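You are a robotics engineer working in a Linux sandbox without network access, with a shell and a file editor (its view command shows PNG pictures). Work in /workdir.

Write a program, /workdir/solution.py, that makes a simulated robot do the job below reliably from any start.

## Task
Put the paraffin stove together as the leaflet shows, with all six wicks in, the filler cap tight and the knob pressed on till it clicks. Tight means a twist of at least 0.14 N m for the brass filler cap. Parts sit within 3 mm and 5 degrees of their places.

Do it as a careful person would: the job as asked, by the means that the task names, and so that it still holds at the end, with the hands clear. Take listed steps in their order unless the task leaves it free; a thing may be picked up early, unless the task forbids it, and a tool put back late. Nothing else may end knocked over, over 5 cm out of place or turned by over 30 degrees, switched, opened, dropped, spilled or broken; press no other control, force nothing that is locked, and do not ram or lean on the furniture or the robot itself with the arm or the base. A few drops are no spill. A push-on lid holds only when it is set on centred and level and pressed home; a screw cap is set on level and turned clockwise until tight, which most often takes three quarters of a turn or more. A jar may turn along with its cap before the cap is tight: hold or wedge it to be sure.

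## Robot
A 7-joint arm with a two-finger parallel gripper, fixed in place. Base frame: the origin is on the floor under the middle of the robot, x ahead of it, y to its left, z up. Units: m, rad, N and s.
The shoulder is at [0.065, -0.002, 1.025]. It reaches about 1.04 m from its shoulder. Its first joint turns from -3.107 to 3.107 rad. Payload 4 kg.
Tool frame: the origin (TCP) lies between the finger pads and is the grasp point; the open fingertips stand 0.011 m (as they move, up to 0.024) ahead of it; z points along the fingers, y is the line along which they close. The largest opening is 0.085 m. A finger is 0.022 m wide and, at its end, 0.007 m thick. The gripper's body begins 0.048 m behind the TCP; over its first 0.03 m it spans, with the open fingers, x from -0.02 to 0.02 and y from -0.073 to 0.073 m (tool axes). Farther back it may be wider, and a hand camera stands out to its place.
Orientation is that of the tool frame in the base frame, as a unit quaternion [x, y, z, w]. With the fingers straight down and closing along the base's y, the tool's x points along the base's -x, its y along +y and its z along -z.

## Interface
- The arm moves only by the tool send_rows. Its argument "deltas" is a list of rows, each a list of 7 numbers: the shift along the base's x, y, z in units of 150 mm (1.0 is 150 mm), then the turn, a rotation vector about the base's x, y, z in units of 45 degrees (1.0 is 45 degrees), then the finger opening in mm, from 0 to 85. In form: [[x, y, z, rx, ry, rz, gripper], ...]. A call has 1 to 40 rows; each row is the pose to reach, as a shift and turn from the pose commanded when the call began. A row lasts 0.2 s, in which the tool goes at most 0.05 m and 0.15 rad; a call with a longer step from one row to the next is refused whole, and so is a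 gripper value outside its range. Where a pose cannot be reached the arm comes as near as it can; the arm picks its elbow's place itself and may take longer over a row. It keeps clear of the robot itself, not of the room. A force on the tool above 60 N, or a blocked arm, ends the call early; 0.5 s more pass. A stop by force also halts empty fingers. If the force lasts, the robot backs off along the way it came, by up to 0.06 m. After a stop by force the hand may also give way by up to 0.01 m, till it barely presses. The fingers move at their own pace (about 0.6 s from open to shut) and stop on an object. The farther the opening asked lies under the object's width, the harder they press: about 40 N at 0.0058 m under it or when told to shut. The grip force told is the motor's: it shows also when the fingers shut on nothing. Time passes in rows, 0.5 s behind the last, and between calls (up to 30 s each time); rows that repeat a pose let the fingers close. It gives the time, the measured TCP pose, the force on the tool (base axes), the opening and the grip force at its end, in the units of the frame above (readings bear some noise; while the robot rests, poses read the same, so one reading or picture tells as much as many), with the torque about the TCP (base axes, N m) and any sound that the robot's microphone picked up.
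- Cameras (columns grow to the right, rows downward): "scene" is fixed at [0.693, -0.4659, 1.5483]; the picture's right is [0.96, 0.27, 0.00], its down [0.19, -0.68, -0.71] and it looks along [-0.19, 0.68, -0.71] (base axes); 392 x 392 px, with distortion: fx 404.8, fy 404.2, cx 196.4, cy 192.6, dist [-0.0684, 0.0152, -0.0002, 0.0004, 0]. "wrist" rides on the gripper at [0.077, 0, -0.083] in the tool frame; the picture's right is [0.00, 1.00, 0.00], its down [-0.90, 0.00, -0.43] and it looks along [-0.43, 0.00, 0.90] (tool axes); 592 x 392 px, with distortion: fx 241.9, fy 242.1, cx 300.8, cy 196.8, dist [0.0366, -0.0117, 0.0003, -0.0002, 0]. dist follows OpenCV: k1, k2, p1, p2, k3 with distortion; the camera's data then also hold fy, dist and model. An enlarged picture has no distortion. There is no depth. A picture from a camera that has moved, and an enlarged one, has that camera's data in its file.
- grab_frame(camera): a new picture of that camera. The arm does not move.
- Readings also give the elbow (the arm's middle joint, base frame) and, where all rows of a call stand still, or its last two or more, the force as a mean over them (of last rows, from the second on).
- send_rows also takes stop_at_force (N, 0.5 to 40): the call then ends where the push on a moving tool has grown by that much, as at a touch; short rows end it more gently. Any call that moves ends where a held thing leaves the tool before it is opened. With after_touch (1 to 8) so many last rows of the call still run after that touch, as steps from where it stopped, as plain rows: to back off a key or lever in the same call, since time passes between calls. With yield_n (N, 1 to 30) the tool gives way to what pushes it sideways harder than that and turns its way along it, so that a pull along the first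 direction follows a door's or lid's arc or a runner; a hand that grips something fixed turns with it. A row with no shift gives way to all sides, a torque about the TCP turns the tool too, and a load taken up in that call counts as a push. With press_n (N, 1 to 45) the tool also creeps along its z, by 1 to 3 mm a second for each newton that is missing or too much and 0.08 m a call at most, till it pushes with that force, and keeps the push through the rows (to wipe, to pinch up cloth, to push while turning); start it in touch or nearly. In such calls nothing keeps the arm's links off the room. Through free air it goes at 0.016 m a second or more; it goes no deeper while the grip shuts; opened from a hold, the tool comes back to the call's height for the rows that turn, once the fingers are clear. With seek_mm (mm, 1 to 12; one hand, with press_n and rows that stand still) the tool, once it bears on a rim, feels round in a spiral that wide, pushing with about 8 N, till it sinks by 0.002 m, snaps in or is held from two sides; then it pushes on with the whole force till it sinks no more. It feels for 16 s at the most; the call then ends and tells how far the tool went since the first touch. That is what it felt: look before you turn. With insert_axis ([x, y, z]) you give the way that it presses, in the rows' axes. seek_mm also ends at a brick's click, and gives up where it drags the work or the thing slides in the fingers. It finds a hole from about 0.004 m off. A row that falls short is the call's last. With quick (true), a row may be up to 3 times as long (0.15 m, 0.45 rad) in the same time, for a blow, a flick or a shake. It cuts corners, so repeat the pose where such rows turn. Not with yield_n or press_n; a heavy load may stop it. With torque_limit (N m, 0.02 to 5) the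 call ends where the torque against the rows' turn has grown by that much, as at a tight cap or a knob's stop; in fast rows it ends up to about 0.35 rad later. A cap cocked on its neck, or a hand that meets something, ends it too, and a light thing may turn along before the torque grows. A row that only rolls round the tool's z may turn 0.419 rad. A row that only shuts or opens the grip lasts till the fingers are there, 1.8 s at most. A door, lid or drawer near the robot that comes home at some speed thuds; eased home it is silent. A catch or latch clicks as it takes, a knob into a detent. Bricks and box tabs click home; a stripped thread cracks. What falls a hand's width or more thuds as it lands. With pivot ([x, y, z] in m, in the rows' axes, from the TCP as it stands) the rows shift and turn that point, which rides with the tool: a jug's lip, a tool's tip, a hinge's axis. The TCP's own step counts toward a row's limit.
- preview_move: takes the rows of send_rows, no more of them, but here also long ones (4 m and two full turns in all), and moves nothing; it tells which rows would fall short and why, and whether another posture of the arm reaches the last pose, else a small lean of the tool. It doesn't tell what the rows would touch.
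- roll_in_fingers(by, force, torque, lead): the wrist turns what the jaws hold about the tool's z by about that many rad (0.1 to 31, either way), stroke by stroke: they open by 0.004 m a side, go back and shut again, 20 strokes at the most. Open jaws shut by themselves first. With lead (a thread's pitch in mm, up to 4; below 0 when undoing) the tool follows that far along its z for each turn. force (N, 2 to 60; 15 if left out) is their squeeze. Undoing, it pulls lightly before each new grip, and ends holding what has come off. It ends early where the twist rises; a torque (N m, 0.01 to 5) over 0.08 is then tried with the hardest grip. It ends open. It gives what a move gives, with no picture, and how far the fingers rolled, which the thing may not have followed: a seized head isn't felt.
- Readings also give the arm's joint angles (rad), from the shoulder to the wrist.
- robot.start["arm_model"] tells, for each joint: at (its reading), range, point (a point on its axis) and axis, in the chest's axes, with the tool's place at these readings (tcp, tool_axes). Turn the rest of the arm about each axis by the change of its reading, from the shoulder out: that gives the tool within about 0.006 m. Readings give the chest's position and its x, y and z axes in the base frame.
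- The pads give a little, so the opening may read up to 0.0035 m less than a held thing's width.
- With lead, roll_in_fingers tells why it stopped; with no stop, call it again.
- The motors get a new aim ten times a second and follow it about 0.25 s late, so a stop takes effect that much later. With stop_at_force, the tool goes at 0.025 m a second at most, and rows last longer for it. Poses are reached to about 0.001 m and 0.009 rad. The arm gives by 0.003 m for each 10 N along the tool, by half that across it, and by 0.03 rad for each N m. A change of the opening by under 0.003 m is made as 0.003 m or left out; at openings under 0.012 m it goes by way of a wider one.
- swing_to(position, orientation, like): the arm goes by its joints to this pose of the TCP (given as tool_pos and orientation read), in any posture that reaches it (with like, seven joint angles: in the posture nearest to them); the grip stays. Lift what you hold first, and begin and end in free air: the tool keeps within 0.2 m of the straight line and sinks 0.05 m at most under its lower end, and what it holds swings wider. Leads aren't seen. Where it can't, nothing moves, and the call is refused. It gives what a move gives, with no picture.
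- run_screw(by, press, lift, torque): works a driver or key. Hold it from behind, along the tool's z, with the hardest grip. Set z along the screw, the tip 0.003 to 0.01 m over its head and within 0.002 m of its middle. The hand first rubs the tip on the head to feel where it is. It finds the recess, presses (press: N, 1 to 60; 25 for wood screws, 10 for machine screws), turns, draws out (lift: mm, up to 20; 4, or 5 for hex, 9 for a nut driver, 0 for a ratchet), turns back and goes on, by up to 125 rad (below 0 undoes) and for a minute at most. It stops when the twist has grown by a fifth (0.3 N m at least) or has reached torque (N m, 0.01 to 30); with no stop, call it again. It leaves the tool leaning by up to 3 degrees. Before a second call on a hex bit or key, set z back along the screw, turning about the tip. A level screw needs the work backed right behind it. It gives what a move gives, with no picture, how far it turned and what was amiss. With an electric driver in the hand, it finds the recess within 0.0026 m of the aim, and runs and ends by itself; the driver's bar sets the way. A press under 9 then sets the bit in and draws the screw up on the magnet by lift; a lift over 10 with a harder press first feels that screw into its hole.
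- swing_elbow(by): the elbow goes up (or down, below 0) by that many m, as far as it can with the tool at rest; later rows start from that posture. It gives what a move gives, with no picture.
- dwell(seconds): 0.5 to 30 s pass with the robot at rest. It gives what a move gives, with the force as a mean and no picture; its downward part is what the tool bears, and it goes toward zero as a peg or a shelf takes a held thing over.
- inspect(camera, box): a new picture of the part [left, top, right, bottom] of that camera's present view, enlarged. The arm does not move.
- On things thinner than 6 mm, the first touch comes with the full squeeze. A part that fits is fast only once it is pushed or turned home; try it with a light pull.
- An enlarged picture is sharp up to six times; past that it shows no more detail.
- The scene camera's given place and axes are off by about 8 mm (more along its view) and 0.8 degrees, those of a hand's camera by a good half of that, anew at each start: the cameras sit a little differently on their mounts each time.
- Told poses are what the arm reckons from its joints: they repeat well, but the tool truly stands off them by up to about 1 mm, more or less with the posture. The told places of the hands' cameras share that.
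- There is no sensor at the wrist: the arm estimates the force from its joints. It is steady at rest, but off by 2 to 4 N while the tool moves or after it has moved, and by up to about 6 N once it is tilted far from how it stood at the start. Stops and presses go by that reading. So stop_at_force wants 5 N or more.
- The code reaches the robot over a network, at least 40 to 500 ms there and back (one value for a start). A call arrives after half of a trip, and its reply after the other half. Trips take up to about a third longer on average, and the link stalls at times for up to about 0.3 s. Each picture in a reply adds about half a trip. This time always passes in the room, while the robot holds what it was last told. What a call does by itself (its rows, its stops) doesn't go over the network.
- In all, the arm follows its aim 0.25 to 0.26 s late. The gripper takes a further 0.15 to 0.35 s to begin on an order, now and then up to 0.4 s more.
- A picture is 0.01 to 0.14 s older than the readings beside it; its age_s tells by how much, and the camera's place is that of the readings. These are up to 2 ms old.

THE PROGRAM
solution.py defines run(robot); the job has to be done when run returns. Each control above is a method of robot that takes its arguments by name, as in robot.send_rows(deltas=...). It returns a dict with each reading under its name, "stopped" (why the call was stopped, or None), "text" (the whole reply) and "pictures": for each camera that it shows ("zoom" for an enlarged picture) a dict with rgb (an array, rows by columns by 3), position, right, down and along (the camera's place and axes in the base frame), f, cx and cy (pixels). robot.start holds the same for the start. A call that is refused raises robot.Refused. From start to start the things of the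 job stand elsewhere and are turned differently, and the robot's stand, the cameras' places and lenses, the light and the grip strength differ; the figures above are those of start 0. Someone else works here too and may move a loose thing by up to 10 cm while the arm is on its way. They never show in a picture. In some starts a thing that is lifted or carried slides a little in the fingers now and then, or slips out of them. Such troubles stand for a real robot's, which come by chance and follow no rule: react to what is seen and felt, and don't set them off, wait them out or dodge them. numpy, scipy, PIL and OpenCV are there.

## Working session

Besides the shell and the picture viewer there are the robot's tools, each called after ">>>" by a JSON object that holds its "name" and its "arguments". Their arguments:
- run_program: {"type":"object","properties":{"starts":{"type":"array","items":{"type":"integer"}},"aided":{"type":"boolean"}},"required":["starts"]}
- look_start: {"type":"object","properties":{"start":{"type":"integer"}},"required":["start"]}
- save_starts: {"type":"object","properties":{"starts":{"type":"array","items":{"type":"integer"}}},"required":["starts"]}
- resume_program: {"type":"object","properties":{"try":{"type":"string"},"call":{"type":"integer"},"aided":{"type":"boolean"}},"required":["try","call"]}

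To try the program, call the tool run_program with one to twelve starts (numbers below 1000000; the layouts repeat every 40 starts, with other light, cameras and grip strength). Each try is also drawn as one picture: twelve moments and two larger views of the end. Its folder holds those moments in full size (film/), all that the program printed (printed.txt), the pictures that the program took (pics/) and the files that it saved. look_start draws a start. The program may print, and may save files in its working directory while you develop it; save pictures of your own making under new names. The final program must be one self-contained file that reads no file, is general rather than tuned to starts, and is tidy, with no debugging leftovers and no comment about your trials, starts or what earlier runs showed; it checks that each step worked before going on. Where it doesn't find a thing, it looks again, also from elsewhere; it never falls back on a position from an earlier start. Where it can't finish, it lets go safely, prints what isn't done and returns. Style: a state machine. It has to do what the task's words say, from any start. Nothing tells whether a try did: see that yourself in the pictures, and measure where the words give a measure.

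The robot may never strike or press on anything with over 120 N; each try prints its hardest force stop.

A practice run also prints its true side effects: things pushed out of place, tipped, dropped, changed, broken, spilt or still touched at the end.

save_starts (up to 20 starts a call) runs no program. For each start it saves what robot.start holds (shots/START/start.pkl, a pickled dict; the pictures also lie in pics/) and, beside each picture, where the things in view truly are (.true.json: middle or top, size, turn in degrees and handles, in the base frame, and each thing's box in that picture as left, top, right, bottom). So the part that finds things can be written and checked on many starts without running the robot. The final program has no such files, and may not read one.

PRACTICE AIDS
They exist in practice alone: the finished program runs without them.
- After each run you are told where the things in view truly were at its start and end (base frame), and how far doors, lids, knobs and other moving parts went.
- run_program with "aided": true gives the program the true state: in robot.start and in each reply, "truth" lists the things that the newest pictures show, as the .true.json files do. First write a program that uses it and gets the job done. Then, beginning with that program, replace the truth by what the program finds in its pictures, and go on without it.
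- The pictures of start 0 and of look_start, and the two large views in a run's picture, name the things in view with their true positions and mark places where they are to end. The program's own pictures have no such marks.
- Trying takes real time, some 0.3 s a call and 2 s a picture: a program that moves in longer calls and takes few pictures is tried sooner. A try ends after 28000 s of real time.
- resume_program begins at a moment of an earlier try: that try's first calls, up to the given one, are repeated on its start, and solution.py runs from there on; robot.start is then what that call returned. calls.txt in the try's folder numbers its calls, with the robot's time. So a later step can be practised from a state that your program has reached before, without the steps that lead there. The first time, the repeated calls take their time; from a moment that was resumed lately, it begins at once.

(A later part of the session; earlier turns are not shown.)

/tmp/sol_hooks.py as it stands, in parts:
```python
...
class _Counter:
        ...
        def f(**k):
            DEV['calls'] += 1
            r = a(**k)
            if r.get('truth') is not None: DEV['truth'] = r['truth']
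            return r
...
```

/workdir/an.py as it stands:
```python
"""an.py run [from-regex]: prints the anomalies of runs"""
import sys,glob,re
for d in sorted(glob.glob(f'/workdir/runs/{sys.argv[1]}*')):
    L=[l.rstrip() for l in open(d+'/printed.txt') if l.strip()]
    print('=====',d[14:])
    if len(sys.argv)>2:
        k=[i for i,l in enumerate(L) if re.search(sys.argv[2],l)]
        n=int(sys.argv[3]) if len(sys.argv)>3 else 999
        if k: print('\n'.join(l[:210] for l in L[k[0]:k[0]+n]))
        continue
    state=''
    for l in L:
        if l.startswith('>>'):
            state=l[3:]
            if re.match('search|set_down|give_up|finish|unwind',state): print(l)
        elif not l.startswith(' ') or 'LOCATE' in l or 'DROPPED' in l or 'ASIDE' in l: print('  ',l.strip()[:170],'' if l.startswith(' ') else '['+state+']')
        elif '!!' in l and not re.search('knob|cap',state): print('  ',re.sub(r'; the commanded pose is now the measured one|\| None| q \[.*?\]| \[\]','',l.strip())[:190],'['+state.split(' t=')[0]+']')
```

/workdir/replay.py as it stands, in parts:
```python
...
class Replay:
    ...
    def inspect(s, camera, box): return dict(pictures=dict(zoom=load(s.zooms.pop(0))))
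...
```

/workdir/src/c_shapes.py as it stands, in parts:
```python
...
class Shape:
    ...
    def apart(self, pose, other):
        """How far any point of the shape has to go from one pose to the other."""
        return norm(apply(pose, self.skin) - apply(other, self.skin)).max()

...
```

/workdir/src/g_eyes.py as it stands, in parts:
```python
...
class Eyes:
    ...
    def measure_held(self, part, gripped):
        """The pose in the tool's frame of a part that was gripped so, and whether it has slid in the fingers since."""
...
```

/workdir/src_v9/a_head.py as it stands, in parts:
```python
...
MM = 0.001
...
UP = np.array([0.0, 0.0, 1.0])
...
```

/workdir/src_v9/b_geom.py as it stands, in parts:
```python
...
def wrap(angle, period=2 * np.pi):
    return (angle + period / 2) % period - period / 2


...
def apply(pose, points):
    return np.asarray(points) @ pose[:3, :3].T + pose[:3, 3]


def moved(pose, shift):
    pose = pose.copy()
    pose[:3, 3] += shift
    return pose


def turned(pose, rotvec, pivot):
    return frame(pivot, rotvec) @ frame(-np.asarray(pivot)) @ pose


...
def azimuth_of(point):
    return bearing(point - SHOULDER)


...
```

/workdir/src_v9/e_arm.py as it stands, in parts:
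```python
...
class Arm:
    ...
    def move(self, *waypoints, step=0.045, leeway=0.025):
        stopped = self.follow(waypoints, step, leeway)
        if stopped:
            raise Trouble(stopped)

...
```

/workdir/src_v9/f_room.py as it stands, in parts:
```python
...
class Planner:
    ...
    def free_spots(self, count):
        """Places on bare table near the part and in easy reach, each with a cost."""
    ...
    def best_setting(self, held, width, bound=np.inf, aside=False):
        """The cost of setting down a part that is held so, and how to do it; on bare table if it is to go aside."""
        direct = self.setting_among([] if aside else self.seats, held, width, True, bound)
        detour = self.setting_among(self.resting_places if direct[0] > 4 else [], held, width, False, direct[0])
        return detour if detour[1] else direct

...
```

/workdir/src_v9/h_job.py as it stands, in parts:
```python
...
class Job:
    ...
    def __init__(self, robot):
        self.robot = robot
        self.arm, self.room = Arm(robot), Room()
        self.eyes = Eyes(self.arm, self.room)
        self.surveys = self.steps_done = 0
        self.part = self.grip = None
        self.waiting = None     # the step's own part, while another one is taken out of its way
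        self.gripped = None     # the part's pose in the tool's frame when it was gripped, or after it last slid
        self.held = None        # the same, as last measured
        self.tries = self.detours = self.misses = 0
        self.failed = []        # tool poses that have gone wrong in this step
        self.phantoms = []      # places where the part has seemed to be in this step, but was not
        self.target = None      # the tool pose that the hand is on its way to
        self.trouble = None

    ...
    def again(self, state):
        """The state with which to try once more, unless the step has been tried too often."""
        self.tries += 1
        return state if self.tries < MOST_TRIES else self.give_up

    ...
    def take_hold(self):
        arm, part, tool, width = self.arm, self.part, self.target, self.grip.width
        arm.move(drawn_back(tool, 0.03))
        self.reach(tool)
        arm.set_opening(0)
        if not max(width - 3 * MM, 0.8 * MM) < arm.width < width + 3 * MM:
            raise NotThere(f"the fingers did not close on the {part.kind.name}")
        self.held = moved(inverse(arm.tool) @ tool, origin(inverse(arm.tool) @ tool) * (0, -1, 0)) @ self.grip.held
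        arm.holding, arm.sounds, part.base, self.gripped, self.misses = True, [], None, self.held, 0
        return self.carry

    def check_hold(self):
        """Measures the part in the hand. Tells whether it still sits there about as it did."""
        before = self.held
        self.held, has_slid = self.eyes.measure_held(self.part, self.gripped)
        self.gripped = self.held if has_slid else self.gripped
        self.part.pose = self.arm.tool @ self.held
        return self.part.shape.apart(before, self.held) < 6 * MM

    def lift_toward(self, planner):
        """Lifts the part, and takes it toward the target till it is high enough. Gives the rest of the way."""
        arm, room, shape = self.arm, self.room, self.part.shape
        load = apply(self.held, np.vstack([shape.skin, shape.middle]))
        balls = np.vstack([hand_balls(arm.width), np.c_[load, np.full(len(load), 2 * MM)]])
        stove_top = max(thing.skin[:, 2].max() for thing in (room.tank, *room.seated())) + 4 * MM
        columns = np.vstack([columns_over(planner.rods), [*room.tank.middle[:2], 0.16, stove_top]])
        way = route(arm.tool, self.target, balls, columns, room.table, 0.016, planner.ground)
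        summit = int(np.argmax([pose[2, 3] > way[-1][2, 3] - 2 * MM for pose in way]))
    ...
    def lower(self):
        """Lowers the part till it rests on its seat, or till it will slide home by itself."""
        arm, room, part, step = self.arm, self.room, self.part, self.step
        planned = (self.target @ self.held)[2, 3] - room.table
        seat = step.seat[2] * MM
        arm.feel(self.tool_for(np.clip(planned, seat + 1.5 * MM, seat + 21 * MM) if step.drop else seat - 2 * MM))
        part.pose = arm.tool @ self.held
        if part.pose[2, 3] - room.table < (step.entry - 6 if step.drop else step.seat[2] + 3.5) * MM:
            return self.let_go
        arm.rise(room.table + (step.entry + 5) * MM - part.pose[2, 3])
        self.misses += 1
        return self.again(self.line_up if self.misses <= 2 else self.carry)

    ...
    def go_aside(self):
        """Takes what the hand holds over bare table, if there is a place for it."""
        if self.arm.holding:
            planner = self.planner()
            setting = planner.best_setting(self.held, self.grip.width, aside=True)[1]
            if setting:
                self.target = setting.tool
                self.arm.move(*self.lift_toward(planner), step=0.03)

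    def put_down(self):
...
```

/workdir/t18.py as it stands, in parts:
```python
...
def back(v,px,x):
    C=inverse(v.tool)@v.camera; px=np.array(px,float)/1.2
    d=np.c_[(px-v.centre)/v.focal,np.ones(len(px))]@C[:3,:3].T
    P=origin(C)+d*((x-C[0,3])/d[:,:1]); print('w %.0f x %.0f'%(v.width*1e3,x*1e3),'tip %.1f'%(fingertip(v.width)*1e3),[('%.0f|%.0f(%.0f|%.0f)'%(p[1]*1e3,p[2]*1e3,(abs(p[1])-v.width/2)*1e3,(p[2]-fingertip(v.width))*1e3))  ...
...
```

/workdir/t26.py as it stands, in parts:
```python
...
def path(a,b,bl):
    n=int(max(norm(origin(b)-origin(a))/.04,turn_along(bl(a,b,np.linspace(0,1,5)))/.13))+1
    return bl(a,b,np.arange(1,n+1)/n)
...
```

View /workdir/tmp/seq.png

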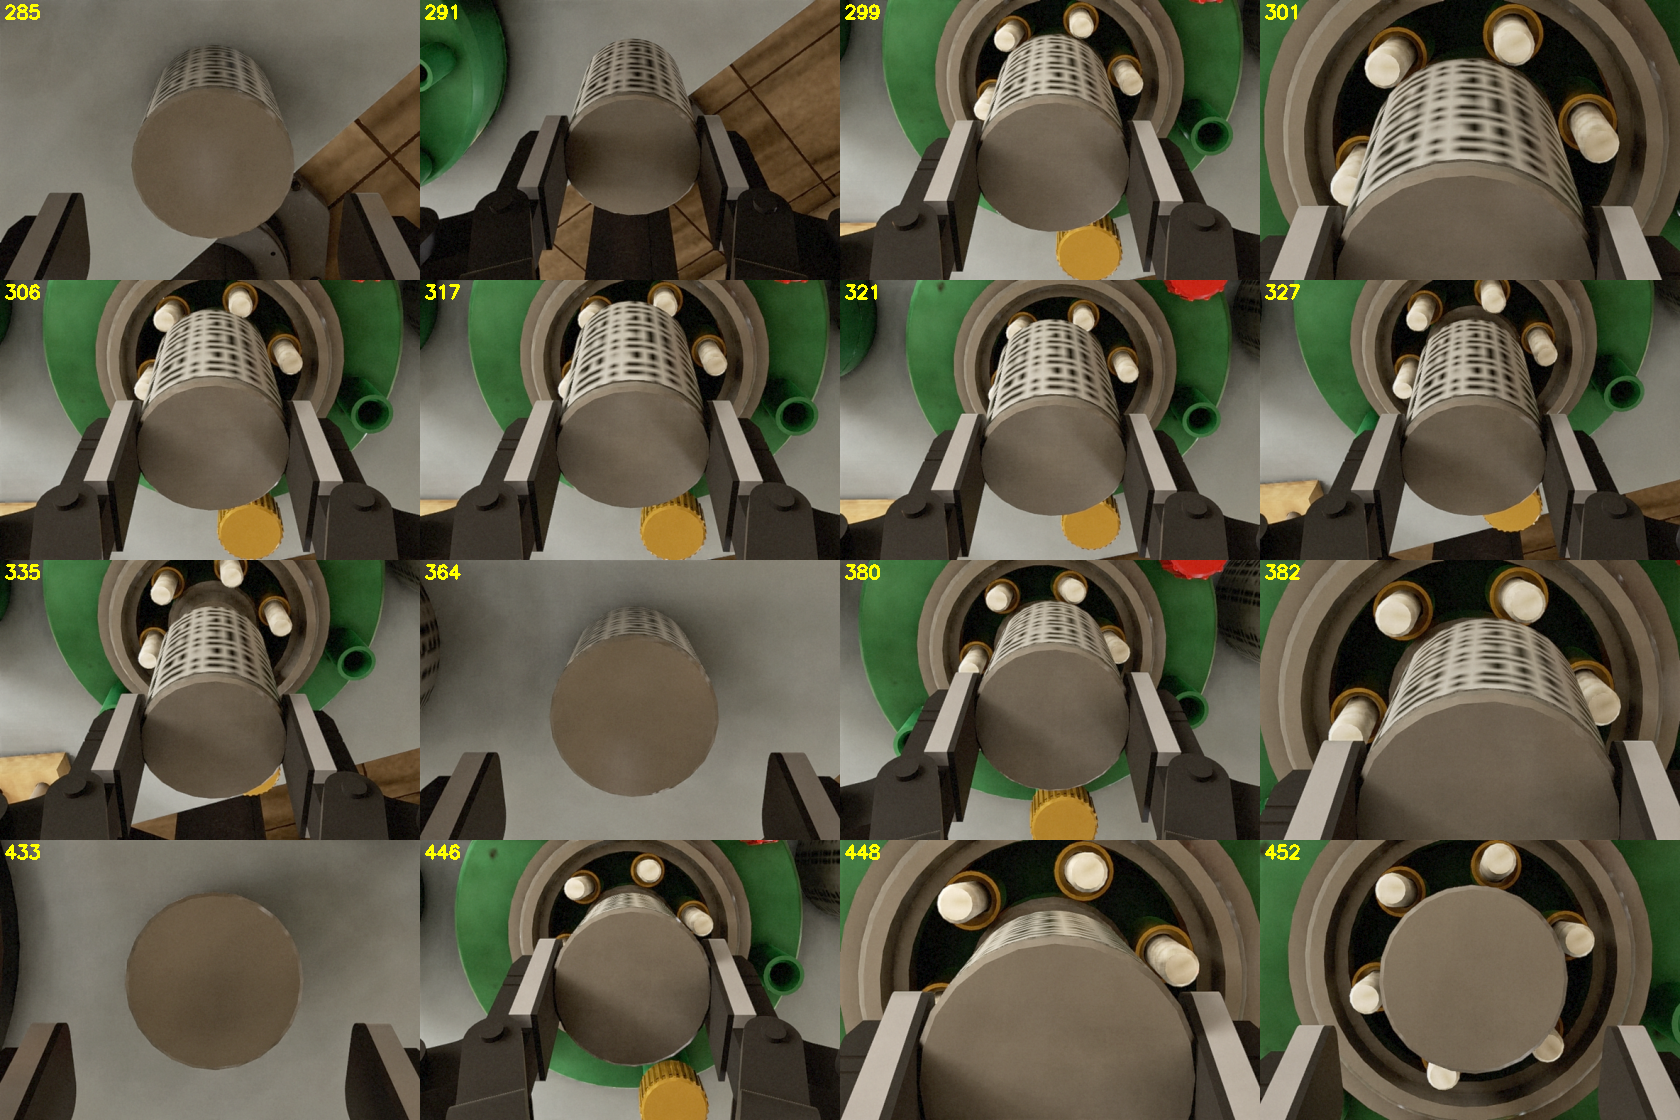

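```bash
cd /workdir && cat exp/hooks.py; cat st.py | head -40; cat mk.sh; wc -l an.py show.py
```

```text
# ======== development hooks
import pickle, time, functools, sys
np.set_printoptions(precision=1, suppress=True, linewidth=200)
DEV = dict(job=None, n=0, log=[], photos=[], t0=time.process_time(), clock=0, calls=0, drop=None, drops={}, skip=False, rng=np.random.default_rng(1))
def _pose_txt(p):
    if p is None: return 'None'
    j = DEV['job']; z = j.room.table
    return '(%.1f %.1f %.1f) tilt %.1f dir %.0f yaw %.1f' % (p[0,3]*1e3, p[1,3]*1e3, (p[2,3]-z)*1e3, tilt_of(p)/DEG, bearing(axis(p))/DEG, yaw(p)/DEG)
def _snap(job):
    r = job.room; T = [r.tank, r.rack, *r.parts]
    return dict(mount=job.arm.mount.offset, table=r.table, opening=job.arm.opening, tool=job.arm.tool, width=job.arm.width, done=job.steps_done, part=T.index(job.part) if job.part in T else None,
        things=[(None if t.pose is None else t.pose.copy(), T.index(t.base) if t.base else None, [s is t.step for s in STEPS].index(True) if t.step else None) for t in T])
def _state(name):
    f = getattr(Job, name)
    @functools.wraps(f)
    def g(self, *a):
        DEV['job'] = self
        print('>>', name, self.step.kind.name if self.steps_done < len(STEPS) else '', 't=%.0f cpu=%.0f call=%d' % (DEV['clock'], time.process_time()-DEV['t0'], DEV['calls']))
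        if name in ('choose_part', 'approach'): DEV['log'].append(dict(what=name, snap=_snap(self), call=DEV['calls']))
        return f(self, *a)
    setattr(Job, name, g)
for _n in 'find_tank survey choose_part search approach make_room shove take_hold carry line_up lower let_go set_down press_knob tighten_cap recover give_up finish'.split(): _state(_n)
_read0 = Arm._read
def _read(self, r):
    DEV['clock'] = r.get('clock', 0); DEV['q'] = r.get('joint angles')
    extra = [l for l in r.get('text','').split('\n') if l and l.split(':')[0] not in ('clock','tool_pos','orientation','wrist_force','moment','gripper_width','grasp_force','joint angles','elbow','chest position','chest axes','mean force') and 'joints allow' not in l]
    if r.get('stopped') or r.get('heard') or ('out of reach' in r.get('text','') and 'short by' in r['text']):
        print('   !!', (r.get('stopped') or '').replace('the force on the tool changed by as much as was asked; the commanded pose now lies on the row\'s line, as far along as the tool got','TOUCH'), '|', r.get('heard'), '| F', np.array(r['wrist_force']), 'w %.1f' % (r['gripper_width']*1e3), 'tcp', np.array(r['tool_pos'])*1e3, 'q', np.array(r['joint angles']), [e[:190] for e in extra if not e.startswith(('stopped','heard','stops so'))])
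    return _read0(self, r)
Arm._read = _read
_photo0 = Arm.photo
def _photo(self, *a, **k):
    v = _photo0(self, *a, **k); v.n = DEV['n']; DEV['n'] += 1; DEV['photos'].append(dict(tool=v.tool, width=v.width, truth=DEV.get('truth'), clock=DEV['clock'], tag=DEV.get('tag')))
    return v
Arm.photo = _photo
TN = {'knob':'red wick knob','filler cap':'brass filler cap','wick':'cotton wick','inner sleeve':'inner burner sleeve','outer sleeve':'outer burner sleeve','chimney':'green chimney','leg':'stove leg','top ring':'black top ring','pan support':'pan support','tank':'stove tank'}
def _true(kind, pose):
    T = DEV.get('truth') or []
    T = T.get('things', []) if isinstance(T, dict) else T
    L = [t for t in T if t['name'] == TN[kind.name]]
    if not L or pose is None: return ''
    c = apply(pose, kind.shape.middle)
    t = min(L, key=lambda t: norm(t['centre'] - c))
    return '| T-e %s tilt %s yaw %s' % ((t['centre'] - c) * 1e3, t['tilt'], t['yaw'])
def _keep(name, *results):
    f = globals()[name]
    def g(*a, **k):
        r = f(*a, **k); DEV.setdefault('r_' + name, []).append(r); return r
    globals()[name] = g
_keep('fit'); _keep('settle')
def _eye(name, report):
    f = getattr(Eyes, name)
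    def g(self, *a, **k):
        job = DEV['job']; snap = _snap(job); n0 = DEV['n']; DEV['r_fit'] = []; DEV['r_settle'] = []; t0 = time.process_time()
        r = f(self, *a, **k)
        ns = [v.n for v in a[1]] if name == 'locate' else list(range(n0, DEV['n']))
        print('     ', name, 'v', ns, report(self, r, *a))
        DEV['log'].append(dict(what=name, snap=snap, after=_snap(job), views=ns, args=[x for x in a if isinstance(x, np.ndarray)], result=tuple(r) if isinstance(r, Match) else r, call=DEV['calls']))
        return r
    setattr(Eyes, name, g)
_eye('measure_loose', lambda e, r, p: 'score %.2f %s %s' % (DEV['r_settle'][-1].score, _pose_txt(DEV['r_settle'][-1].pose), _true(p.kind, DEV['r_settle'][-1].pose)))
_eye('measure_stove', lambda e, r, *a: 'scores %s %s %s' % (' '.join('%.2f' % m.score for m in DEV['r_settle']), _pose_txt(e.room.tank.pose), _true(TANK, e.room.tank.pose)))
_eye('measure_held', lambda e, r, p, h: '%s %s change %s %.1fdeg w %.1f %s' % (' '.join('%.2f/%.0f' % (m.score, m.merit) for m in DEV['r_fit'][:3]), 'SLID' * int(r[1]), (origin(e.arm.tool @ r[0]) - origin(e.arm.tool @ h)) * 1e3, turn_along([r[0], h]) / DEG, e.arm.width * 1e3, _true(p.kind, e.arm.tool @ r[0])))
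_eye('measure_seated', lambda e, r, p, *a: '%s score %.2f off %s tilt %.1f yaw %.1f %s' % (' '.join('%.2f/%.0f' % (m.score, m.merit) for m in DEV['r_fit']), r.score, (origin(r.pose) - origin(e.room.seat(DEV['job'].step))) * 1e3, tilt_of(r.pose) / DEG, wrap(yaw(r.pose) - yaw(e.room.tank.pose), p.kind.symmetry or 1e-3) / DEG, _true(p.kind, r.pose)))
_eye('locate', lambda e, r, p, *a: 'candidates %d cpu %.0f' % (len(r), time.process_time() - DEV['t0']))
_eye('confirm', lambda e, r, p, *a: 'LOCATE %s score %.2f size %.0f %s %s' % (p.kind.name, r.score, r.size, _pose_txt(r.pose), _true(p.kind, r.pose)))
def _tool_txt(t): return 'rel %.0f pitch %.0f roll %.0f' % (wrap(heading_of(t)-azimuth_of(origin(t)))/DEG, pitch_of(t)/DEG, np.arcsin(t[2,1])/DEG)
_bg0 = Planner.best_grip
def _bg(self):
    c, g = _bg0(self)
    if g is not None: print('      grip cost %.2f' % c, g.family, _tool_txt(g.tool), 'crowd %.1f' % self.crowding(g.tool, g.opening), 'open %.0f' % ((g.opening - g.width) * 1e3), _pose_txt(self.part.pose))
    return c, g
Planner.best_grip = _bg
_bs0 = Planner.best_setting
def _bs(self, held, width, bound=np.inf, aside=False):
    c, s = _bs0(self, held, width, bound, aside)
    if s is not None and np.isinf(bound): print('      setting cost %.2f' % c, 'seat' if s.on_seat else 'ASIDE', _tool_txt(s.tool), _pose_txt(s.tool @ held))
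    return c, s
Planner.best_setting = _bs
_sh0 = Planner.best_shove
def _sh(self):
    t = _sh0(self)
    if t is not None: print('      SHOVE', _tool_txt(t[0]), origin(t[0]) * 1e3, (origin(t[1]) - origin(t[0])) * 1e3)
    return t
Planner.best_shove = _sh
_route0 = route
def route(start, goal, balls, columns, table, spacing, ground=None):
    way = _route0(start, goal, balls, columns, table, spacing, ground)
    job = DEV['job']
    if ground:
        DEV['log'].append(dict(what='route', snap=_snap(job), way=np.array(way), load=balls[-1], goal=goal))
        key = job.steps_done
        if DEV['drops'].get(key, 0) > 0:
            pts = [origin(start) + UP * h for h in np.arange(0, way[0][2,3] - start[2,3], .016)] + [origin(p) for p in way]
            pts = [p for p in pts if p[2] > start[2,3] + 0.05] or pts[-1:]
            DEV['drop'] = pts[DEV['rng'].integers(len(pts))]
    return way
_send0 = Arm._send
def _send(self, poses, **o):
    if DEV['drop'] is not None and self.holding:
        hit = [k for k, p in enumerate(poses) if norm(origin(p) - DEV['drop']) < 0.016]
        if hit:
            k = max(hit[0] - 1, 0); poses = (poses + poses[-1:] * 3)[:k + 4][:40]; DEV['drop'] = None; DEV['drops'][DEV['job'].steps_done] -= 1
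            rows = [[*(origin(p) - origin(self.aim)) / 0.15, *rotvec_of(p @ inverse(self.aim)) / (np.pi / 4), 0 if i < k else min(self.width * 1e3 + 14, 85)] for i, p in enumerate(poses)]
            self.holding = False; self._read(self.robot.send_rows(deltas=np.array(rows).tolist())); self._read(self.robot.dwell(seconds=.6)); self.opening = self.width
            print('   DROPPED on purpose at', origin(self.tool) * 1e3); raise Slipped('dropped on purpose')
    return _send0(self, poses, **o)
Arm._send = _send
class _Counter:
    def __init__(s, r): s._r = r
    def __getattr__(s, n):
        a = getattr(s._r, n)
        if n in ('Refused', 'start'): return a
        def f(**k):
            DEV['calls'] += 1
            r = a(**k)
            if r.get('truth') is not None: DEV['truth'] = r['truth']
            return r
        return f
_give0 = Job.give_up
def _give(self):
    if not DEV['skip'] or self.part is None or self.step.kind in (RING, PAN): return _give0(self)
    if self.step.kind is LEG: STEPS[14:] = []
    if self.waiting: self.part = self.waiting
    print('SKIPPING', self.step.kind.name); _give0(self)
    if self.arm.holding: self.release()
    self.part.lose(); self.part.kind = RACK; self.steps_done += 1
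    return self.choose_part
Job.give_up = _give
def run(robot):
    try:
        job = Job(_Counter(robot)); DEV['job'] = job
        DEV['rng'] = np.random.default_rng(int(abs(robot.start['tool_pos'][0]) * 1e6) + DEV.get('seed', 0))
        job.run()
    except Exception:
        import traceback; traceback.print_exc(file=sys.stdout); print('CRASH')
    finally:
        r = job.room
        pickle.dump(dict(log=DEV['log'], photos=DEV['photos'], clutter=r.clutter, free=r.free, map_points=r.map_points, cam=job.arm.camera_in_tool), open('log.pkl', 'wb'))
        print(' ' * 3000)
"""st.py run: one line per step of a drop test"""
import sys,glob,re
for d in sorted(glob.glob(f'/workdir/runs/{sys.argv[1]}*')):
    print('=====',d[14:]); row=None; k=0
    for l in open(d+'/printed.txt'):
        l=l.rstrip()
        if l.startswith('>> choose_part'):
            if row: print(' '.join(row)[:int(sys.argv[2]) if len(sys.argv)>2 else 420])
            row=[re.sub(r' t=.* call=',' @',l[15:])+':']
        elif row is None: continue
        elif 'LOCATE' in l:
            m=re.search(r'v \[(\d+).*score (\S+) size \d+ (?:\((\S+) (\S+) (\S+)\) tilt (\S+)|None)',l)
            if float(m[2])>.3: row.append('L%s[%s z%.0f t%.0f]'%(m[1],m[2],float(m[5]),float(m[6])))
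            else: row.append('l')
        elif 'DROPPED' in l: row.append('DROP')
        elif 'left the tool' in l: row.append('SLIP')
        elif 'SHOVE' in l: row.append('shove')
        elif 'ASIDE' in l: row.append('aside')
        elif l.startswith('SKIP'): row.append('SKIP')
        elif l and not l.startswith((' ','>>','Not done')) and 'on purpose' not in l and 'has left' not in l: row.append('<'+re.sub(r'the |is |lies where hand ','',l.split(': ',1)[-1])[-32:]+'>')
    print(' '.join(row))
#!/bin/bash
cd /workdir; cat src/*.py "$@" > solution.py; python -c "import solution"
  17 an.py
  36 show.py
  53 total
```

```bash
cd /workdir && cp -r src src_v10 && python - <<'EOF'
import sys; sys.path.insert(0,'/workdir'); from sub import sub
sub('h_','''        self.held = None        # the same, as last measured
''','''        self.held = None        # the same, as last measured
        self.former_holds = []  # the same, before each time that it has seemed to shift
        self.misled = False     # whether the pictures of the part in the hand contradict one another
''')
sub('h_','''self.gripped, self.misses = True, [], None, self.held, 0
''','''self.gripped, self.misses = True, [], None, self.held, 0
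        self.former_holds, self.misled = [], False
''')
sub('h_','''        """Measures the part in the hand. Tells whether it still sits there about as it did."""
        before = self.held
        self.held, has_slid = self.eyes.measure_held(self.part, self.gripped)
        self.gripped = self.held if has_slid else self.gripped
        self.part.pose = self.arm.tool @ self.held
        return self.part.shape.apart(before, self.held) < 6 * MM
''','''        """Measures the part in the hand. Tells whether it still sits there about as it did.

        A part does not slide back. Once it has seemed to, its first hold is trusted till touch tells otherwise.
        """
        shape, before = self.part.shape, self.held
        if not self.misled:
            self.held, has_slid = self.eyes.measure_held(self.part, self.gripped)
            self.gripped = self.held if has_slid else self.gripped
        self.part.pose = self.arm.tool @ self.held
        if shape.apart(before, self.held) < 6 * MM:
            return True
        self.misled = any(shape.apart(former, self.held) < 3 * MM for former in self.former_holds)
        self.former_holds.append(before)
        return False
''')
sub('h_','''        self.misses += 1
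        return self.again(self.line_up''','''        self.misses, self.misled = self.misses + 1, False
        return self.again(self.line_up''')
sub('h_','''        self.misses += 1
        return self.carry if''','''        self.misses, self.misled = self.misses + 1, False
        return self.carry if''')
sub('h_','''        """Takes what the hand holds over bare table, if there is a place for it."""
        if self.arm.holding:
            planner = self.planner()
            setting = planner.best_setting(self.held, self.grip.width, aside=True)[1]
            if setting:
                self.target = setting.tool
                self.arm.move(*self.lift_toward(planner), step=0.03)
''','''        """Takes what the hand holds over bare table: in a pose in which it rests well, or else as it is held."""
        if self.arm.holding:
            planner, middle = self.planner(), apply(self.arm.tool @ self.held, self.part.shape.middle)
            setting = planner.best_setting(self.held, self.grip.width, aside=True)[1]
            _, spot = next(planner.free_spots(1))
            swung = turned(self.arm.tool, UP * wrap(azimuth_of(spot) - azimuth_of(middle)), middle)
            self.target = setting.tool if setting else moved(swung, spot + UP * self.part.shape.extent - middle)
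            self.arm.move(*self.lift_toward(planner), step=0.03)
''')
EOF
./mk.sh exp/hooks.py
```

```text
(no output)
```

>>> {"name": "run_program", "arguments": {"starts": [32,33], "aided": true}}

```text
start 32: the program ran to its end; ended at 796 s after 425 calls; force stops 0; side effects: none; picture: runs/037_start32/film.png
truly, at the start (base frame, m): stove tank middle [0.583, 0.428, 0.79], turned -45.0 degrees; cotton wick middle [0.288, 0.595, 0.772], turned -39.0 degrees; cotton wick middle [0.321, 0.569, 0.772], turned -39.0 degrees; cotton wick middle [0.354, 0.543, 0.772], turned -39.0 degrees; cotton wick middle [0.387, 0.517, 0.772], turned -39.0 degrees; cotton wick middle [0.42, 0.491, 0.772], turned -39.0 degrees; cotton wick middle [0.316, 0.63, 0.772], turned -39.0 degrees; stove leg middle [0.381, 0.578, 0.818], turned -39.0 degrees; stove leg middle [0.414, 0.551, 0.818], turned -39.0 degrees; stove leg middle [0.447, 0.525, 0.818], turned -39.0 degrees; inner burner sleeve middle [0.52, 0.275, 0.77], turned -123.0 degrees; outer burner sleeve middle [0.613, 0.163, 0.775], turned 24.0 degrees; green chimney middle [0.506, 0.606, 0.787], turned -45.0 degrees; black top ring middle [0.814, 0.244, 0.748], turned -44.0 degrees; pan support middle [0.44, 0.777, 0.755], turned 151.0 degrees; brass filler cap middle [0.704, 0.102, 0.748], turned 23.0 degrees
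truly, at the end (base frame, m): stove tank middle [0.623, 0.387, 0.79], turned -48.0 degrees; cotton wick middle [0.591, 0.38, 0.822], turned -78.0 degrees; cotton wick middle [0.6, 0.412, 0.822], turned -33.0 degrees; cotton wick middle [0.645, 0.363, 0.822], turned -3.0 degrees; cotton wick middle [0.633, 0.418, 0.822], turned 162.0 degrees; cotton wick middle [0.656, 0.394, 0.822], turned -138.0 degrees; cotton wick middle [0.613, 0.356, 0.822], turned -63.0 degrees; stove leg middle [0.64, 0.307, 0.868], turned 39.0 degrees; stove leg middle [0.545, 0.413, 0.868], turned -168.0 degrees; stove leg middle [0.684, 0.442, 0.868], turned -94.0 degrees; inner burner sleeve middle [0.623, 0.388, 0.855], turned -111.0 degrees; outer burner sleeve middle [0.623, 0.387, 0.86], turned 36.0 degrees; green chimney middle [0.623, 0.388, 0.872], turned -63.0 degrees; black top ring middle [0.623, 0.387, 0.938], turned -48.0 degrees; pan support middle [0.623, 0.387, 0.941], turned 131.0 degrees; brass filler cap middle [0.561, 0.331, 0.837], turned 37.0 degrees

start 33: the program ran to its end; ended at 797 s after 424 calls; force stops 0; side effects: none; picture: runs/037_start33/film.png
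truly, at the start (base frame, m): stove tank middle [0.472, 0.249, 0.79], turned -44.0 degrees; cotton wick middle [0.139, 0.422, 0.772], turned -58.0 degrees; cotton wick middle [0.161, 0.386, 0.772], turned -58.0 degrees; cotton wick middle [0.183, 0.35, 0.772], turned -58.0 degrees; cotton wick middle [0.205, 0.315, 0.772], turned -58.0 degrees; cotton wick middle [0.227, 0.279, 0.772], turned -58.0 degrees; cotton wick middle [0.177, 0.445, 0.772], turned -58.0 degrees; stove leg middle [0.221, 0.373, 0.818], turned -58.0 degrees; stove leg middle [0.243, 0.338, 0.818], turned -58.0 degrees; stove leg middle [0.265, 0.302, 0.818], turned -58.0 degrees; inner burner sleeve middle [0.512, -0.004, 0.77], turned -166.0 degrees; outer burner sleeve middle [0.582, 0.114, 0.775], turned 43.0 degrees; green chimney middle [0.4, 0.435, 0.787], turned -45.0 degrees; black top ring middle [0.745, 0.04, 0.748], turned -136.0 degrees; pan support middle [0.267, 0.552, 0.755], turned 22.0 degrees; brass filler cap middle [0.581, -0.066, 0.748], turned 119.0 degrees
truly, at the end (base frame, m): stove tank middle [0.477, 0.243, 0.79], turned -51.0 degrees; cotton wick middle [0.444, 0.237, 0.822], turned -111.0 degrees; cotton wick middle [0.456, 0.268, 0.822], turned -50.0 degrees; cotton wick middle [0.498, 0.217, 0.822], turned -51.0 degrees; cotton wick middle [0.488, 0.273, 0.822], turned -36.0 degrees; cotton wick middle [0.509, 0.248, 0.822], turned -36.0 degrees; cotton wick middle [0.465, 0.212, 0.822], turned -111.0 degrees; stove leg middle [0.491, 0.161, 0.868], turned -35.0 degrees; stove leg middle [0.401, 0.271, 0.868], turned -114.0 degrees; stove leg middle [0.541, 0.295, 0.868], turned -141.0 degrees; inner burner sleeve middle [0.477, 0.243, 0.855], turned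 -142.0 degrees; outer burner sleeve middle [0.478, 0.243, 0.86], turned 50.0 degrees; green chimney middle [0.477, 0.244, 0.872], turned -65.0 degrees; black top ring middle [0.477, 0.243, 0.938], turned -50.0 degrees; pan support middle [0.478, 0.243, 0.941], turned -51.0 degrees; brass filler cap middle [0.413, 0.189, 0.837], turned 146.0 degrees
```

```bash
cd /workdir && awk '/>> choose_part inner/,/>> choose_part outer/' runs/037_start33/printed.txt | cut -c1-220; awk '/>> choose_part leg/,/>> choose_part top/' runs/037_start32/printed.txt | grep -v measure_stove | cut -c1-200
```

```text
>> choose_part inner sleeve t=470 cpu=127 call=231
>> approach inner sleeve t=470 cpu=127 call=231
      grip cost 0.24 (5, 0, 0, 0) rel 0 pitch 5 roll 0 crowd 0.0 open 14 (511.9 -2.3 0.0) tilt 0.0 dir 0 yaw 0.0
      measure_loose v [102] score 0.82 (511.8 -3.5 -0.0) tilt 0.0 dir 0 yaw 0.0 | T-e [ 0.2 -0.5 -0.7] tilt 0 yaw -166.0
      measure_loose v [103] score 0.81 (512.0 -3.5 -0.1) tilt 0.0 dir 0 yaw 0.0 | T-e [-0.  -0.5 -0.6] tilt 0 yaw -166.0
>> take_hold inner sleeve t=477 cpu=128 call=235
>> carry inner sleeve t=482 cpu=128 call=238
      setting cost 0.04 seat rel -7 pitch 5 roll -0 (477.3 243.0 85.0) tilt 0.0 dir 15 yaw 24.3
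      measure_held v [104] 0.67/43 0.71/46 0.73/47  change [-0.6 -0.4 -0. ] 0.7deg w 45.0 | T-e [-0.3 -0.4 -0.4] tilt 0 yaw -162.0
>> line_up inner sleeve t=491 cpu=130 call=242
      measure_held v [105] 0.76/51 0.76/51 0.78/52  change [-0.1  0.2  0. ] 0.2deg w 45.0 | T-e [ 0.5 -0.1  0.1] tilt 0 yaw -142.0
      measure_stove v [106, 107] scores 0.69 (477.5 243.1 0.0) tilt 0.0 dir 0 yaw -50.6 | T-e [-0.3 -0.4 -0.7] tilt 0 yaw -51.0
      measure_held v [108] 0.76/51 0.76/51 0.80/55  change [-0.2  0.3 -0. ] 0.3deg w 45.0 | T-e [ 0.4 -0.1 -0.9] tilt 0 yaw -142.0
      measure_stove v [109, 110] scores 0.69 (477.3 243.0 0.0) tilt 0.0 dir 0 yaw -50.6 | T-e [-0.1 -0.3 -0.7] tilt 0 yaw -51.0
>> lower inner sleeve t=495 cpu=132 call=249
>> let_go inner sleeve t=500 cpu=132 call=250
      measure_seated v [111] 0.82/68 0.82/57 score 0.82 off [ 0.1  0.4 -0. ] tilt 0.2 yaw 0.0 | T-e [ 0.5 -0.3 -0.7] tilt 0 yaw -142.0
>> choose_part outer sleeve t=503 cpu=133 call=253
>> choose_part leg t=584 cpu=139 call=305
>> approach leg t=584 cpu=139 call=305
      grip cost 0.61 (25, 0, 0, 0) rel 43 pitch 25 roll 0 crowd 0.0 open 14 (447.0 526.6 5.1) tilt 0.0 dir 0 yaw 141.5
      measure_loose v [138] score 0.77 (447.8 526.6 5.1) tilt 0.0 dir 0 yaw 141.5 | T-e [-1.1 -1.3 -1. ] tilt 0 yaw -38.0
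      measure_loose v [139] score 0.80 (447.6 526.6 5.1) tilt 0.0 dir 0 yaw 141.5 | T-e [-1.  -1.3 -1. ] tilt 0 yaw -38.0
>> take_hold leg t=593 cpu=140 call=310
>> carry leg t=598 cpu=140 call=313
      setting cost 0.05 seat rel 6 pitch 25 roll -0 (684.8 442.8 55.0) tilt 0.0 dir 74 yaw 87.0
      measure_held v [140] 0.50/25 0.51/25 0.52/27  change [-0.8  0.4 -0. ] 0.5deg w 17.0 | T-e [-0.5 -0.7 -0.9] tilt 5 yaw -65.0
>> line_up leg t=607 cpu=142 call=317
      measure_held v [141] 0.51/25 0.61/34 0.50/25  change [5.4 3.1 0.2] 6.1deg w 17.0 | T-e [-3.8 -1.7 -1.1] tilt 0 yaw -92.0
>> carry leg t=607 cpu=143 call=320
      setting cost 0.02 seat rel 0 pitch 22 roll -1 (685.1 443.8 55.0) tilt 0.0 dir 174 yaw 86.7
      measure_held v [144] 0.50/24 0.51/25 0.62/33  change [-0.9  0.9  0. ] 0.4deg w 17.0 | T-e [-0.5 -1.  -0.9] tilt 0 yaw -92.0
>> carry leg t=610 cpu=144 call=322
      setting cost 0.05 seat rel 6 pitch 25 roll 0 (685.1 443.8 55.0) tilt 0.0 dir 39 yaw 86.7
>> line_up leg t=614 cpu=144 call=324
>> lower leg t=621 cpu=145 call=329
>> let_go leg t=625 cpu=145 call=330
      measure_seated v [149] 0.79/46 0.79/45 score 0.79 off [-0.1 -0.9  0. ] tilt 0.2 yaw -0.0 | T-e [-0.9 -0.4 -1. ] tilt 0 yaw -93.0
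>> choose_part leg t=628 cpu=145 call=333
>> approach leg t=628 cpu=145 call=333
      grip cost 0.83 (10, 0, 0, 0) rel 69 pitch 10 roll 0 crowd 0.0 open 14 (414.1 552.7 5.1) tilt 0.0 dir 0 yaw 141.5
      measure_loose v [150] score 0.78 (414.0 553.0 5.1) tilt 0.0 dir 0 yaw 141.5 | T-e [-0.4 -1.7 -1. ] tilt 0 yaw -39.0
      measure_loose v [151] score 0.73 (414.3 553.1 5.1) tilt 0.0 dir 0 yaw 141.5 | T-e [-0.7 -1.9 -1. ] tilt 0 yaw -39.0
>> take_hold leg t=636 cpu=146 call=337
>> carry leg t=641 cpu=146 call=340
      setting cost 0.28 seat rel -44 pitch 10 roll -0 (546.0 414.7 55.0) tilt 0.0 dir -139 yaw 11.7
      measure_held v [152] 0.69/42 0.69/43 0.70/43  change [-1.6  1.1  0.1] 0.6deg w 17.0 | T-e [ 0.2 -0.9 -0.7] tilt 5 yaw -146.0
>> line_up leg t=653 cpu=149 call=344
      measure_held v [153] 0.68/42 0.56/33 0.68/41  change [-1.7  1.7  0. ] 0.7deg w 17.0 | T-e [ 0.6 -1.2 -0.7] tilt 0 yaw -169.0
      measure_held v [156] 0.57/34 0.59/35 0.71/43  change [-0.9  1.7 -0. ] 0.7deg w 17.0 | T-e [-0.7 -0.9 -0.4] tilt 0 yaw -168.0
>> lower leg t=662 cpu=151 call=351
>> let_go leg t=667 cpu=151 call=352
      measure_seated v [159] 0.74/44 0.71/44 score 0.74 off [ 0.1 -0.6  0. ] tilt 0.1 yaw -0.0 | T-e [ 0.2 -1.1 -0.9] tilt 0 yaw -168.0
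>> choose_part leg t=670 cpu=151 call=355
>> approach leg t=670 cpu=151 call=355
      grip cost 0.72 (15, 0, 0, 0) rel -55 pitch 15 roll 0 crowd 0.0 open 14 (381.3 578.8 5.1) tilt 0.0 dir 0 yaw 141.5
      measure_loose v [160] score 0.72 (380.7 578.3 5.1) tilt 0.0 dir 0 yaw 141.5 | T-e [-0.1 -1.  -1. ] tilt 0 yaw -39.0
      measure_loose v [161] score 0.75 (381.0 578.3 5.1) tilt 0.0 dir 0 yaw 141.5 | T-e [-0.3 -1.  -1. ] tilt 0 yaw -39.0
>> take_hold leg t=676 cpu=152 call=359
>> carry leg t=681 cpu=152 call=362
      setting cost 0.41 seat rel 59 pitch 15 roll 0 (640.2 308.4 55.0) tilt 0.0 dir -63 yaw -138.0
      measure_held v [162] 0.65/37 0.66/37 0.66/39  change [0.2 0.8 0. ] 0.1deg w 17.0 | T-e [-1.1 -0.9 -1.4] tilt 11 yaw -6.0
>> line_up leg t=693 cpu=155 call=366
      measure_held v [163] 0.71/43 0.70/42 0.71/43  change [ 0.1  1.6 -0. ] 0.2deg w 17.0 | T-e [-0.7 -1.1 -0.4] tilt 4 yaw 42.0
      measure_held v [166] 0.68/40 0.54/29 0.66/42  change [ 0.6  1.4 -0. ] 0.1deg w 17.0 | T-e [-1.1 -1.8 -0.4] tilt 0 yaw 42.0
>> lower leg t=704 cpu=158 call=374
>> let_go leg t=709 cpu=158 call=375
      measure_seated v [169] 0.76/43 0.75/43 score 0.76 off [-0.2  0.1  0. ] tilt 0.0 yaw 0.0 | T-e [-1.3 -1.2 -0.9] tilt 0 yaw 42.0
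>> choose_part top ring t=712 cpu=158 call=378
```

```bash
cd /workdir && python - <<'EOF'
import glob
L=[l.split() for l in open('/workdir/runs/035_start33/calls.txt') if l[0].isdigit()]
ins=[l for l in L if l[3]=='inspect']
ps=sorted(int(f.split('/')[-1][:3]) for f in glob.glob('/workdir/runs/035_start33/pics/*_zoom.png'))
print(len(ins),len(ps))
m={int(l[0]):p for l,p in zip(ins,ps)}
prev=0
for l in L:
    n=int(l[0])
    if 262<n<300 or 340<n<372: print(n,l[1],l[3][:4],m.get(n,''),end=' | ')
EOF
cat > exp/peek.py <<'EOF'
import numpy as np
def run(robot):
    s=robot.start
    print(s['text'][:900])
    r=robot.inspect(camera='wrist',box=[150,60,450,260])
    r=robot.inspect(camera='scene',box=[100,100,300,300])
    for t in r['truth']['things'] if isinstance(r['truth'],dict) else r['truth']:
        if any(k in t['name'] for k in ('wick','inner','tank')): print(t['name'],np.round(t['centre'],4),t['tilt'],t['yaw'])
EOF
```

```text
259 259
263 524.7 insp 295 | 264 525.5 insp 296 | 265 525.8 insp 297 | 266 528.4 send  | 267 528.6 insp 299 | 268 529.3 insp 300 | 269 529.6 insp 301 | 270 532.2 send  | 271 533.7 send  | 272 535.0 send  | 273 535.2 insp 306 | 274 535.9 insp 307 | 275 536.3 insp 308 | 276 538.2 send  | 277 538.4 insp 310 | 278 539.1 insp 311 | 279 539.5 insp 312 | 280 542.0 send  | 281 543.5 send  | 282 544.9 send  | 283 546.2 send  | 284 546.4 insp 317 | 285 547.2 insp 318 | 286 547.5 insp 319 | 287 549.8 send  | 288 550.0 insp 321 | 289 552.2 send  | 290 552.5 insp 323 | 291 553.2 insp 324 | 292 553.5 insp 325 | 293 556.0 send  | 294 556.3 insp 327 | 295 557.0 insp 328 | 296 557.4 insp 329 | 297 560.4 send  | 298 561.8 send  | 299 563.4 send  | 341 659.2 insp 377 | 342 661.7 send  | 343 661.9 insp 380 | 344 662.6 insp 381 | 345 663.0 insp 382 | 346 664.9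 send  | 347 665.1 insp 384 | 348 665.9 insp 385 | 349 666.2 insp 386 | 350 668.7 send  | 351 670.1 send  | 352 671.3 send  | 353 671.5 insp 390 | 354 672.2 insp 391 | 355 672.5 insp 392 | 356 675.1 send  | 357 676.5 send  | 358 677.9 send  | 359 678.1 insp 396 | 360 678.8 insp 397 | 361 679.1 insp 398 | 362 681.6 send  | 363 683.2 send  | 364 684.5 send  | 365 689.7 send  | 366 689.9 insp 403 | 367 696.9 send  | 368 699.9 send  | 369 701.2 send  | 370 702.9 send  | 371 704.9 send  | 
```

```bash
cd /workdir && cp exp/peek.py solution.py
```

```text
(no output)
```

>>> {"name": "resume_program", "arguments": {"try": "035_start33", "call": 351, "aided": true}}

```text
start 33: the program ran to its end; ended at 671 s after 2 calls; force stops 0; side effects: ps inner is still touched; picture: runs/038_start33/film.png
truly, at the start (base frame, m): stove tank middle [0.472, 0.249, 0.79], turned -44.0 degrees; cotton wick middle [0.139, 0.422, 0.772], turned -58.0 degrees; cotton wick middle [0.161, 0.386, 0.772], turned -58.0 degrees; cotton wick middle [0.183, 0.35, 0.772], turned -58.0 degrees; cotton wick middle [0.205, 0.315, 0.772], turned -58.0 degrees; cotton wick middle [0.227, 0.279, 0.772], turned -58.0 degrees; cotton wick middle [0.177, 0.445, 0.772], turned -58.0 degrees; stove leg middle [0.221, 0.373, 0.818], turned -58.0 degrees; stove leg middle [0.243, 0.338, 0.818], turned -58.0 degrees; stove leg middle [0.265, 0.302, 0.818], turned -58.0 degrees; inner burner sleeve middle [0.512, -0.004, 0.77], turned -166.0 degrees; outer burner sleeve middle [0.582, 0.114, 0.775], turned 43.0 degrees; green chimney middle [0.4, 0.435, 0.787], turned -45.0 degrees; black top ring middle [0.745, 0.04, 0.748], turned -136.0 degrees; pan support middle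 [0.267, 0.552, 0.755], turned 22.0 degrees; brass filler cap middle [0.581, -0.066, 0.748], turned 119.0 degrees
truly, at the end (base frame, m): stove tank middle [0.476, 0.244, 0.79], turned -49.0 degrees; cotton wick middle [0.443, 0.238, 0.822], turned -125.0 degrees; cotton wick middle [0.454, 0.269, 0.822], turned -49.0 degrees; cotton wick middle [0.497, 0.219, 0.822], turned -35.0 degrees; cotton wick middle [0.487, 0.275, 0.822], turned -64.0 degrees; cotton wick middle [0.508, 0.25, 0.822], turned -33.0 degrees; cotton wick middle [0.464, 0.213, 0.822], turned -109.0 degrees; stove leg middle [0.221, 0.373, 0.818], turned -58.0 degrees; stove leg middle [0.243, 0.337, 0.818], turned -58.0 degrees; stove leg middle [0.265, 0.302, 0.818], turned -58.0 degrees; inner burner sleeve middle [0.48, 0.247, 0.876], turned -132.0 degrees; outer burner sleeve middle [0.582, 0.114, 0.775], turned 43.0 degrees; green chimney middle [0.4, 0.435, 0.787], turned -45.0 degrees; black top ring middle [0.745, 0.04, 0.748], turned -136.0 degrees; pan support middle [0.267, 0.552, 0.755], turned 22.0 degrees; brass filler cap middle [0.412, 0.189, 0.837], turned 146.0 degrees
clock: 670.1
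tool_pos: [0.4731, 0.244, 0.9124]
orientation: [0.945, 0.298, 0.136, -0.022]
wrist_force: [0.1, -1.6, 0.6]
moment: [0.15, 0.02, 0.2]
gripper_width: 0.0443
grasp_force: 45.8
joint angles: [0.387, 0.394, -0.209, 1.894, 0.197, 0.593, -0.11]
elbow: [0.2109, 0.0559, 1.4139]
joints allow a turn about the tool's z of: [4.189, -4.014]
chest position: [0.0002, 0.0001, 1.0248]
chest axes: [[1.0, 0.0, 0.0], [0.0, 1.0, 0.0], [0.0, 0.0, 1.0]]
stopped in row 4: the force on the tool changed by as much as was asked; the commanded pose now lies on the row's line, as far along as the tool got
stove tank [0.476 0.244 0.79 ] 0 -49.0
cotton wick [0.443 0.238 0.822] 0 -125.0
cotton wick [0.454 0.269 0.822] 0 -49.0
cotton wick [0.497 0.219 0.822] 0 -35.0
cotton wick [0.487 0.275 0.822] 0 -64.0
cotton wick [0.508 0.25  0.822] 0 -33.0
cotton wick [0.464 0.213 0.822] 0 -109.0
inner burner sleeve [0.48  0.247 0.876] 9 -132.0
```

```bash
cd /workdir && head -5 solution.py && diff -rq src src_v10; ls runs | tail -4
```

```text
import numpy as np
def run(robot):
    s=robot.start
    print(s['text'][:900])
    r=robot.inspect(camera='wrist',box=[150,60,450,260])
Files src/h_job.py and src_v10/h_job.py differ
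035_start39
037_start32
037_start33
038_start33
```

>>> {"name": "resume_program", "arguments": {"try": "035_start33", "call": 349, "aided": true}}

```text
start 33: the program ran to its end; ended at 667 s after 2 calls; force stops 0; side effects: ps inner is still touched; picture: runs/039_start33/film.png
truly, at the start (base frame, m): stove tank middle [0.472, 0.249, 0.79], turned -44.0 degrees; cotton wick middle [0.139, 0.422, 0.772], turned -58.0 degrees; cotton wick middle [0.161, 0.386, 0.772], turned -58.0 degrees; cotton wick middle [0.183, 0.35, 0.772], turned -58.0 degrees; cotton wick middle [0.205, 0.315, 0.772], turned -58.0 degrees; cotton wick middle [0.227, 0.279, 0.772], turned -58.0 degrees; cotton wick middle [0.177, 0.445, 0.772], turned -58.0 degrees; stove leg middle [0.221, 0.373, 0.818], turned -58.0 degrees; stove leg middle [0.243, 0.338, 0.818], turned -58.0 degrees; stove leg middle [0.265, 0.302, 0.818], turned -58.0 degrees; inner burner sleeve middle [0.512, -0.004, 0.77], turned -166.0 degrees; outer burner sleeve middle [0.582, 0.114, 0.775], turned 43.0 degrees; green chimney middle [0.4, 0.435, 0.787], turned -45.0 degrees; black top ring middle [0.745, 0.04, 0.748], turned -136.0 degrees; pan support middle [0.267, 0.552, 0.755], turned 22.0 degrees; brass filler cap middle [0.581, -0.066, 0.748], turned 119.0 degrees
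truly, at the end (base frame, m): stove tank middle [0.476, 0.244, 0.79], turned -49.0 degrees; cotton wick middle [0.443, 0.238, 0.822], turned -125.0 degrees; cotton wick middle [0.454, 0.269, 0.822], turned -49.0 degrees; cotton wick middle [0.497, 0.219, 0.822], turned -35.0 degrees; cotton wick middle [0.487, 0.275, 0.822], turned -64.0 degrees; cotton wick middle [0.508, 0.25, 0.822], turned -34.0 degrees; cotton wick middle [0.464, 0.213, 0.822], turned -109.0 degrees; stove leg middle [0.221, 0.373, 0.818], turned -58.0 degrees; stove leg middle [0.243, 0.337, 0.818], turned -58.0 degrees; stove leg middle [0.265, 0.302, 0.818], turned -58.0 degrees; inner burner sleeve middle [0.478, 0.245, 0.885], turned -133.0 degrees; outer burner sleeve middle [0.582, 0.114, 0.775], turned 43.0 degrees; green chimney middle [0.4, 0.435, 0.787], turned -45.0 degrees; black top ring middle [0.745, 0.04, 0.748], turned -136.0 degrees; pan support middle [0.267, 0.552, 0.755], turned 22.0 degrees; brass filler cap middle [0.412, 0.189, 0.837], turned 146.0 degrees
4.10 times; it has an f, cx and cy of its own
stove tank [0.476 0.244 0.79 ] 0 -49.0
cotton wick [0.443 0.238 0.822] 0 -125.0
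cotton wick [0.454 0.269 0.822] 0 -49.0
cotton wick [0.497 0.219 0.822] 0 -35.0
cotton wick [0.487 0.275 0.822] 0 -64.0
cotton wick [0.508 0.25  0.822] 0 -34.0
cotton wick [0.464 0.213 0.822] 0 -109.0
inner burner sleeve [0.478 0.245 0.885] 6 -133.0
```

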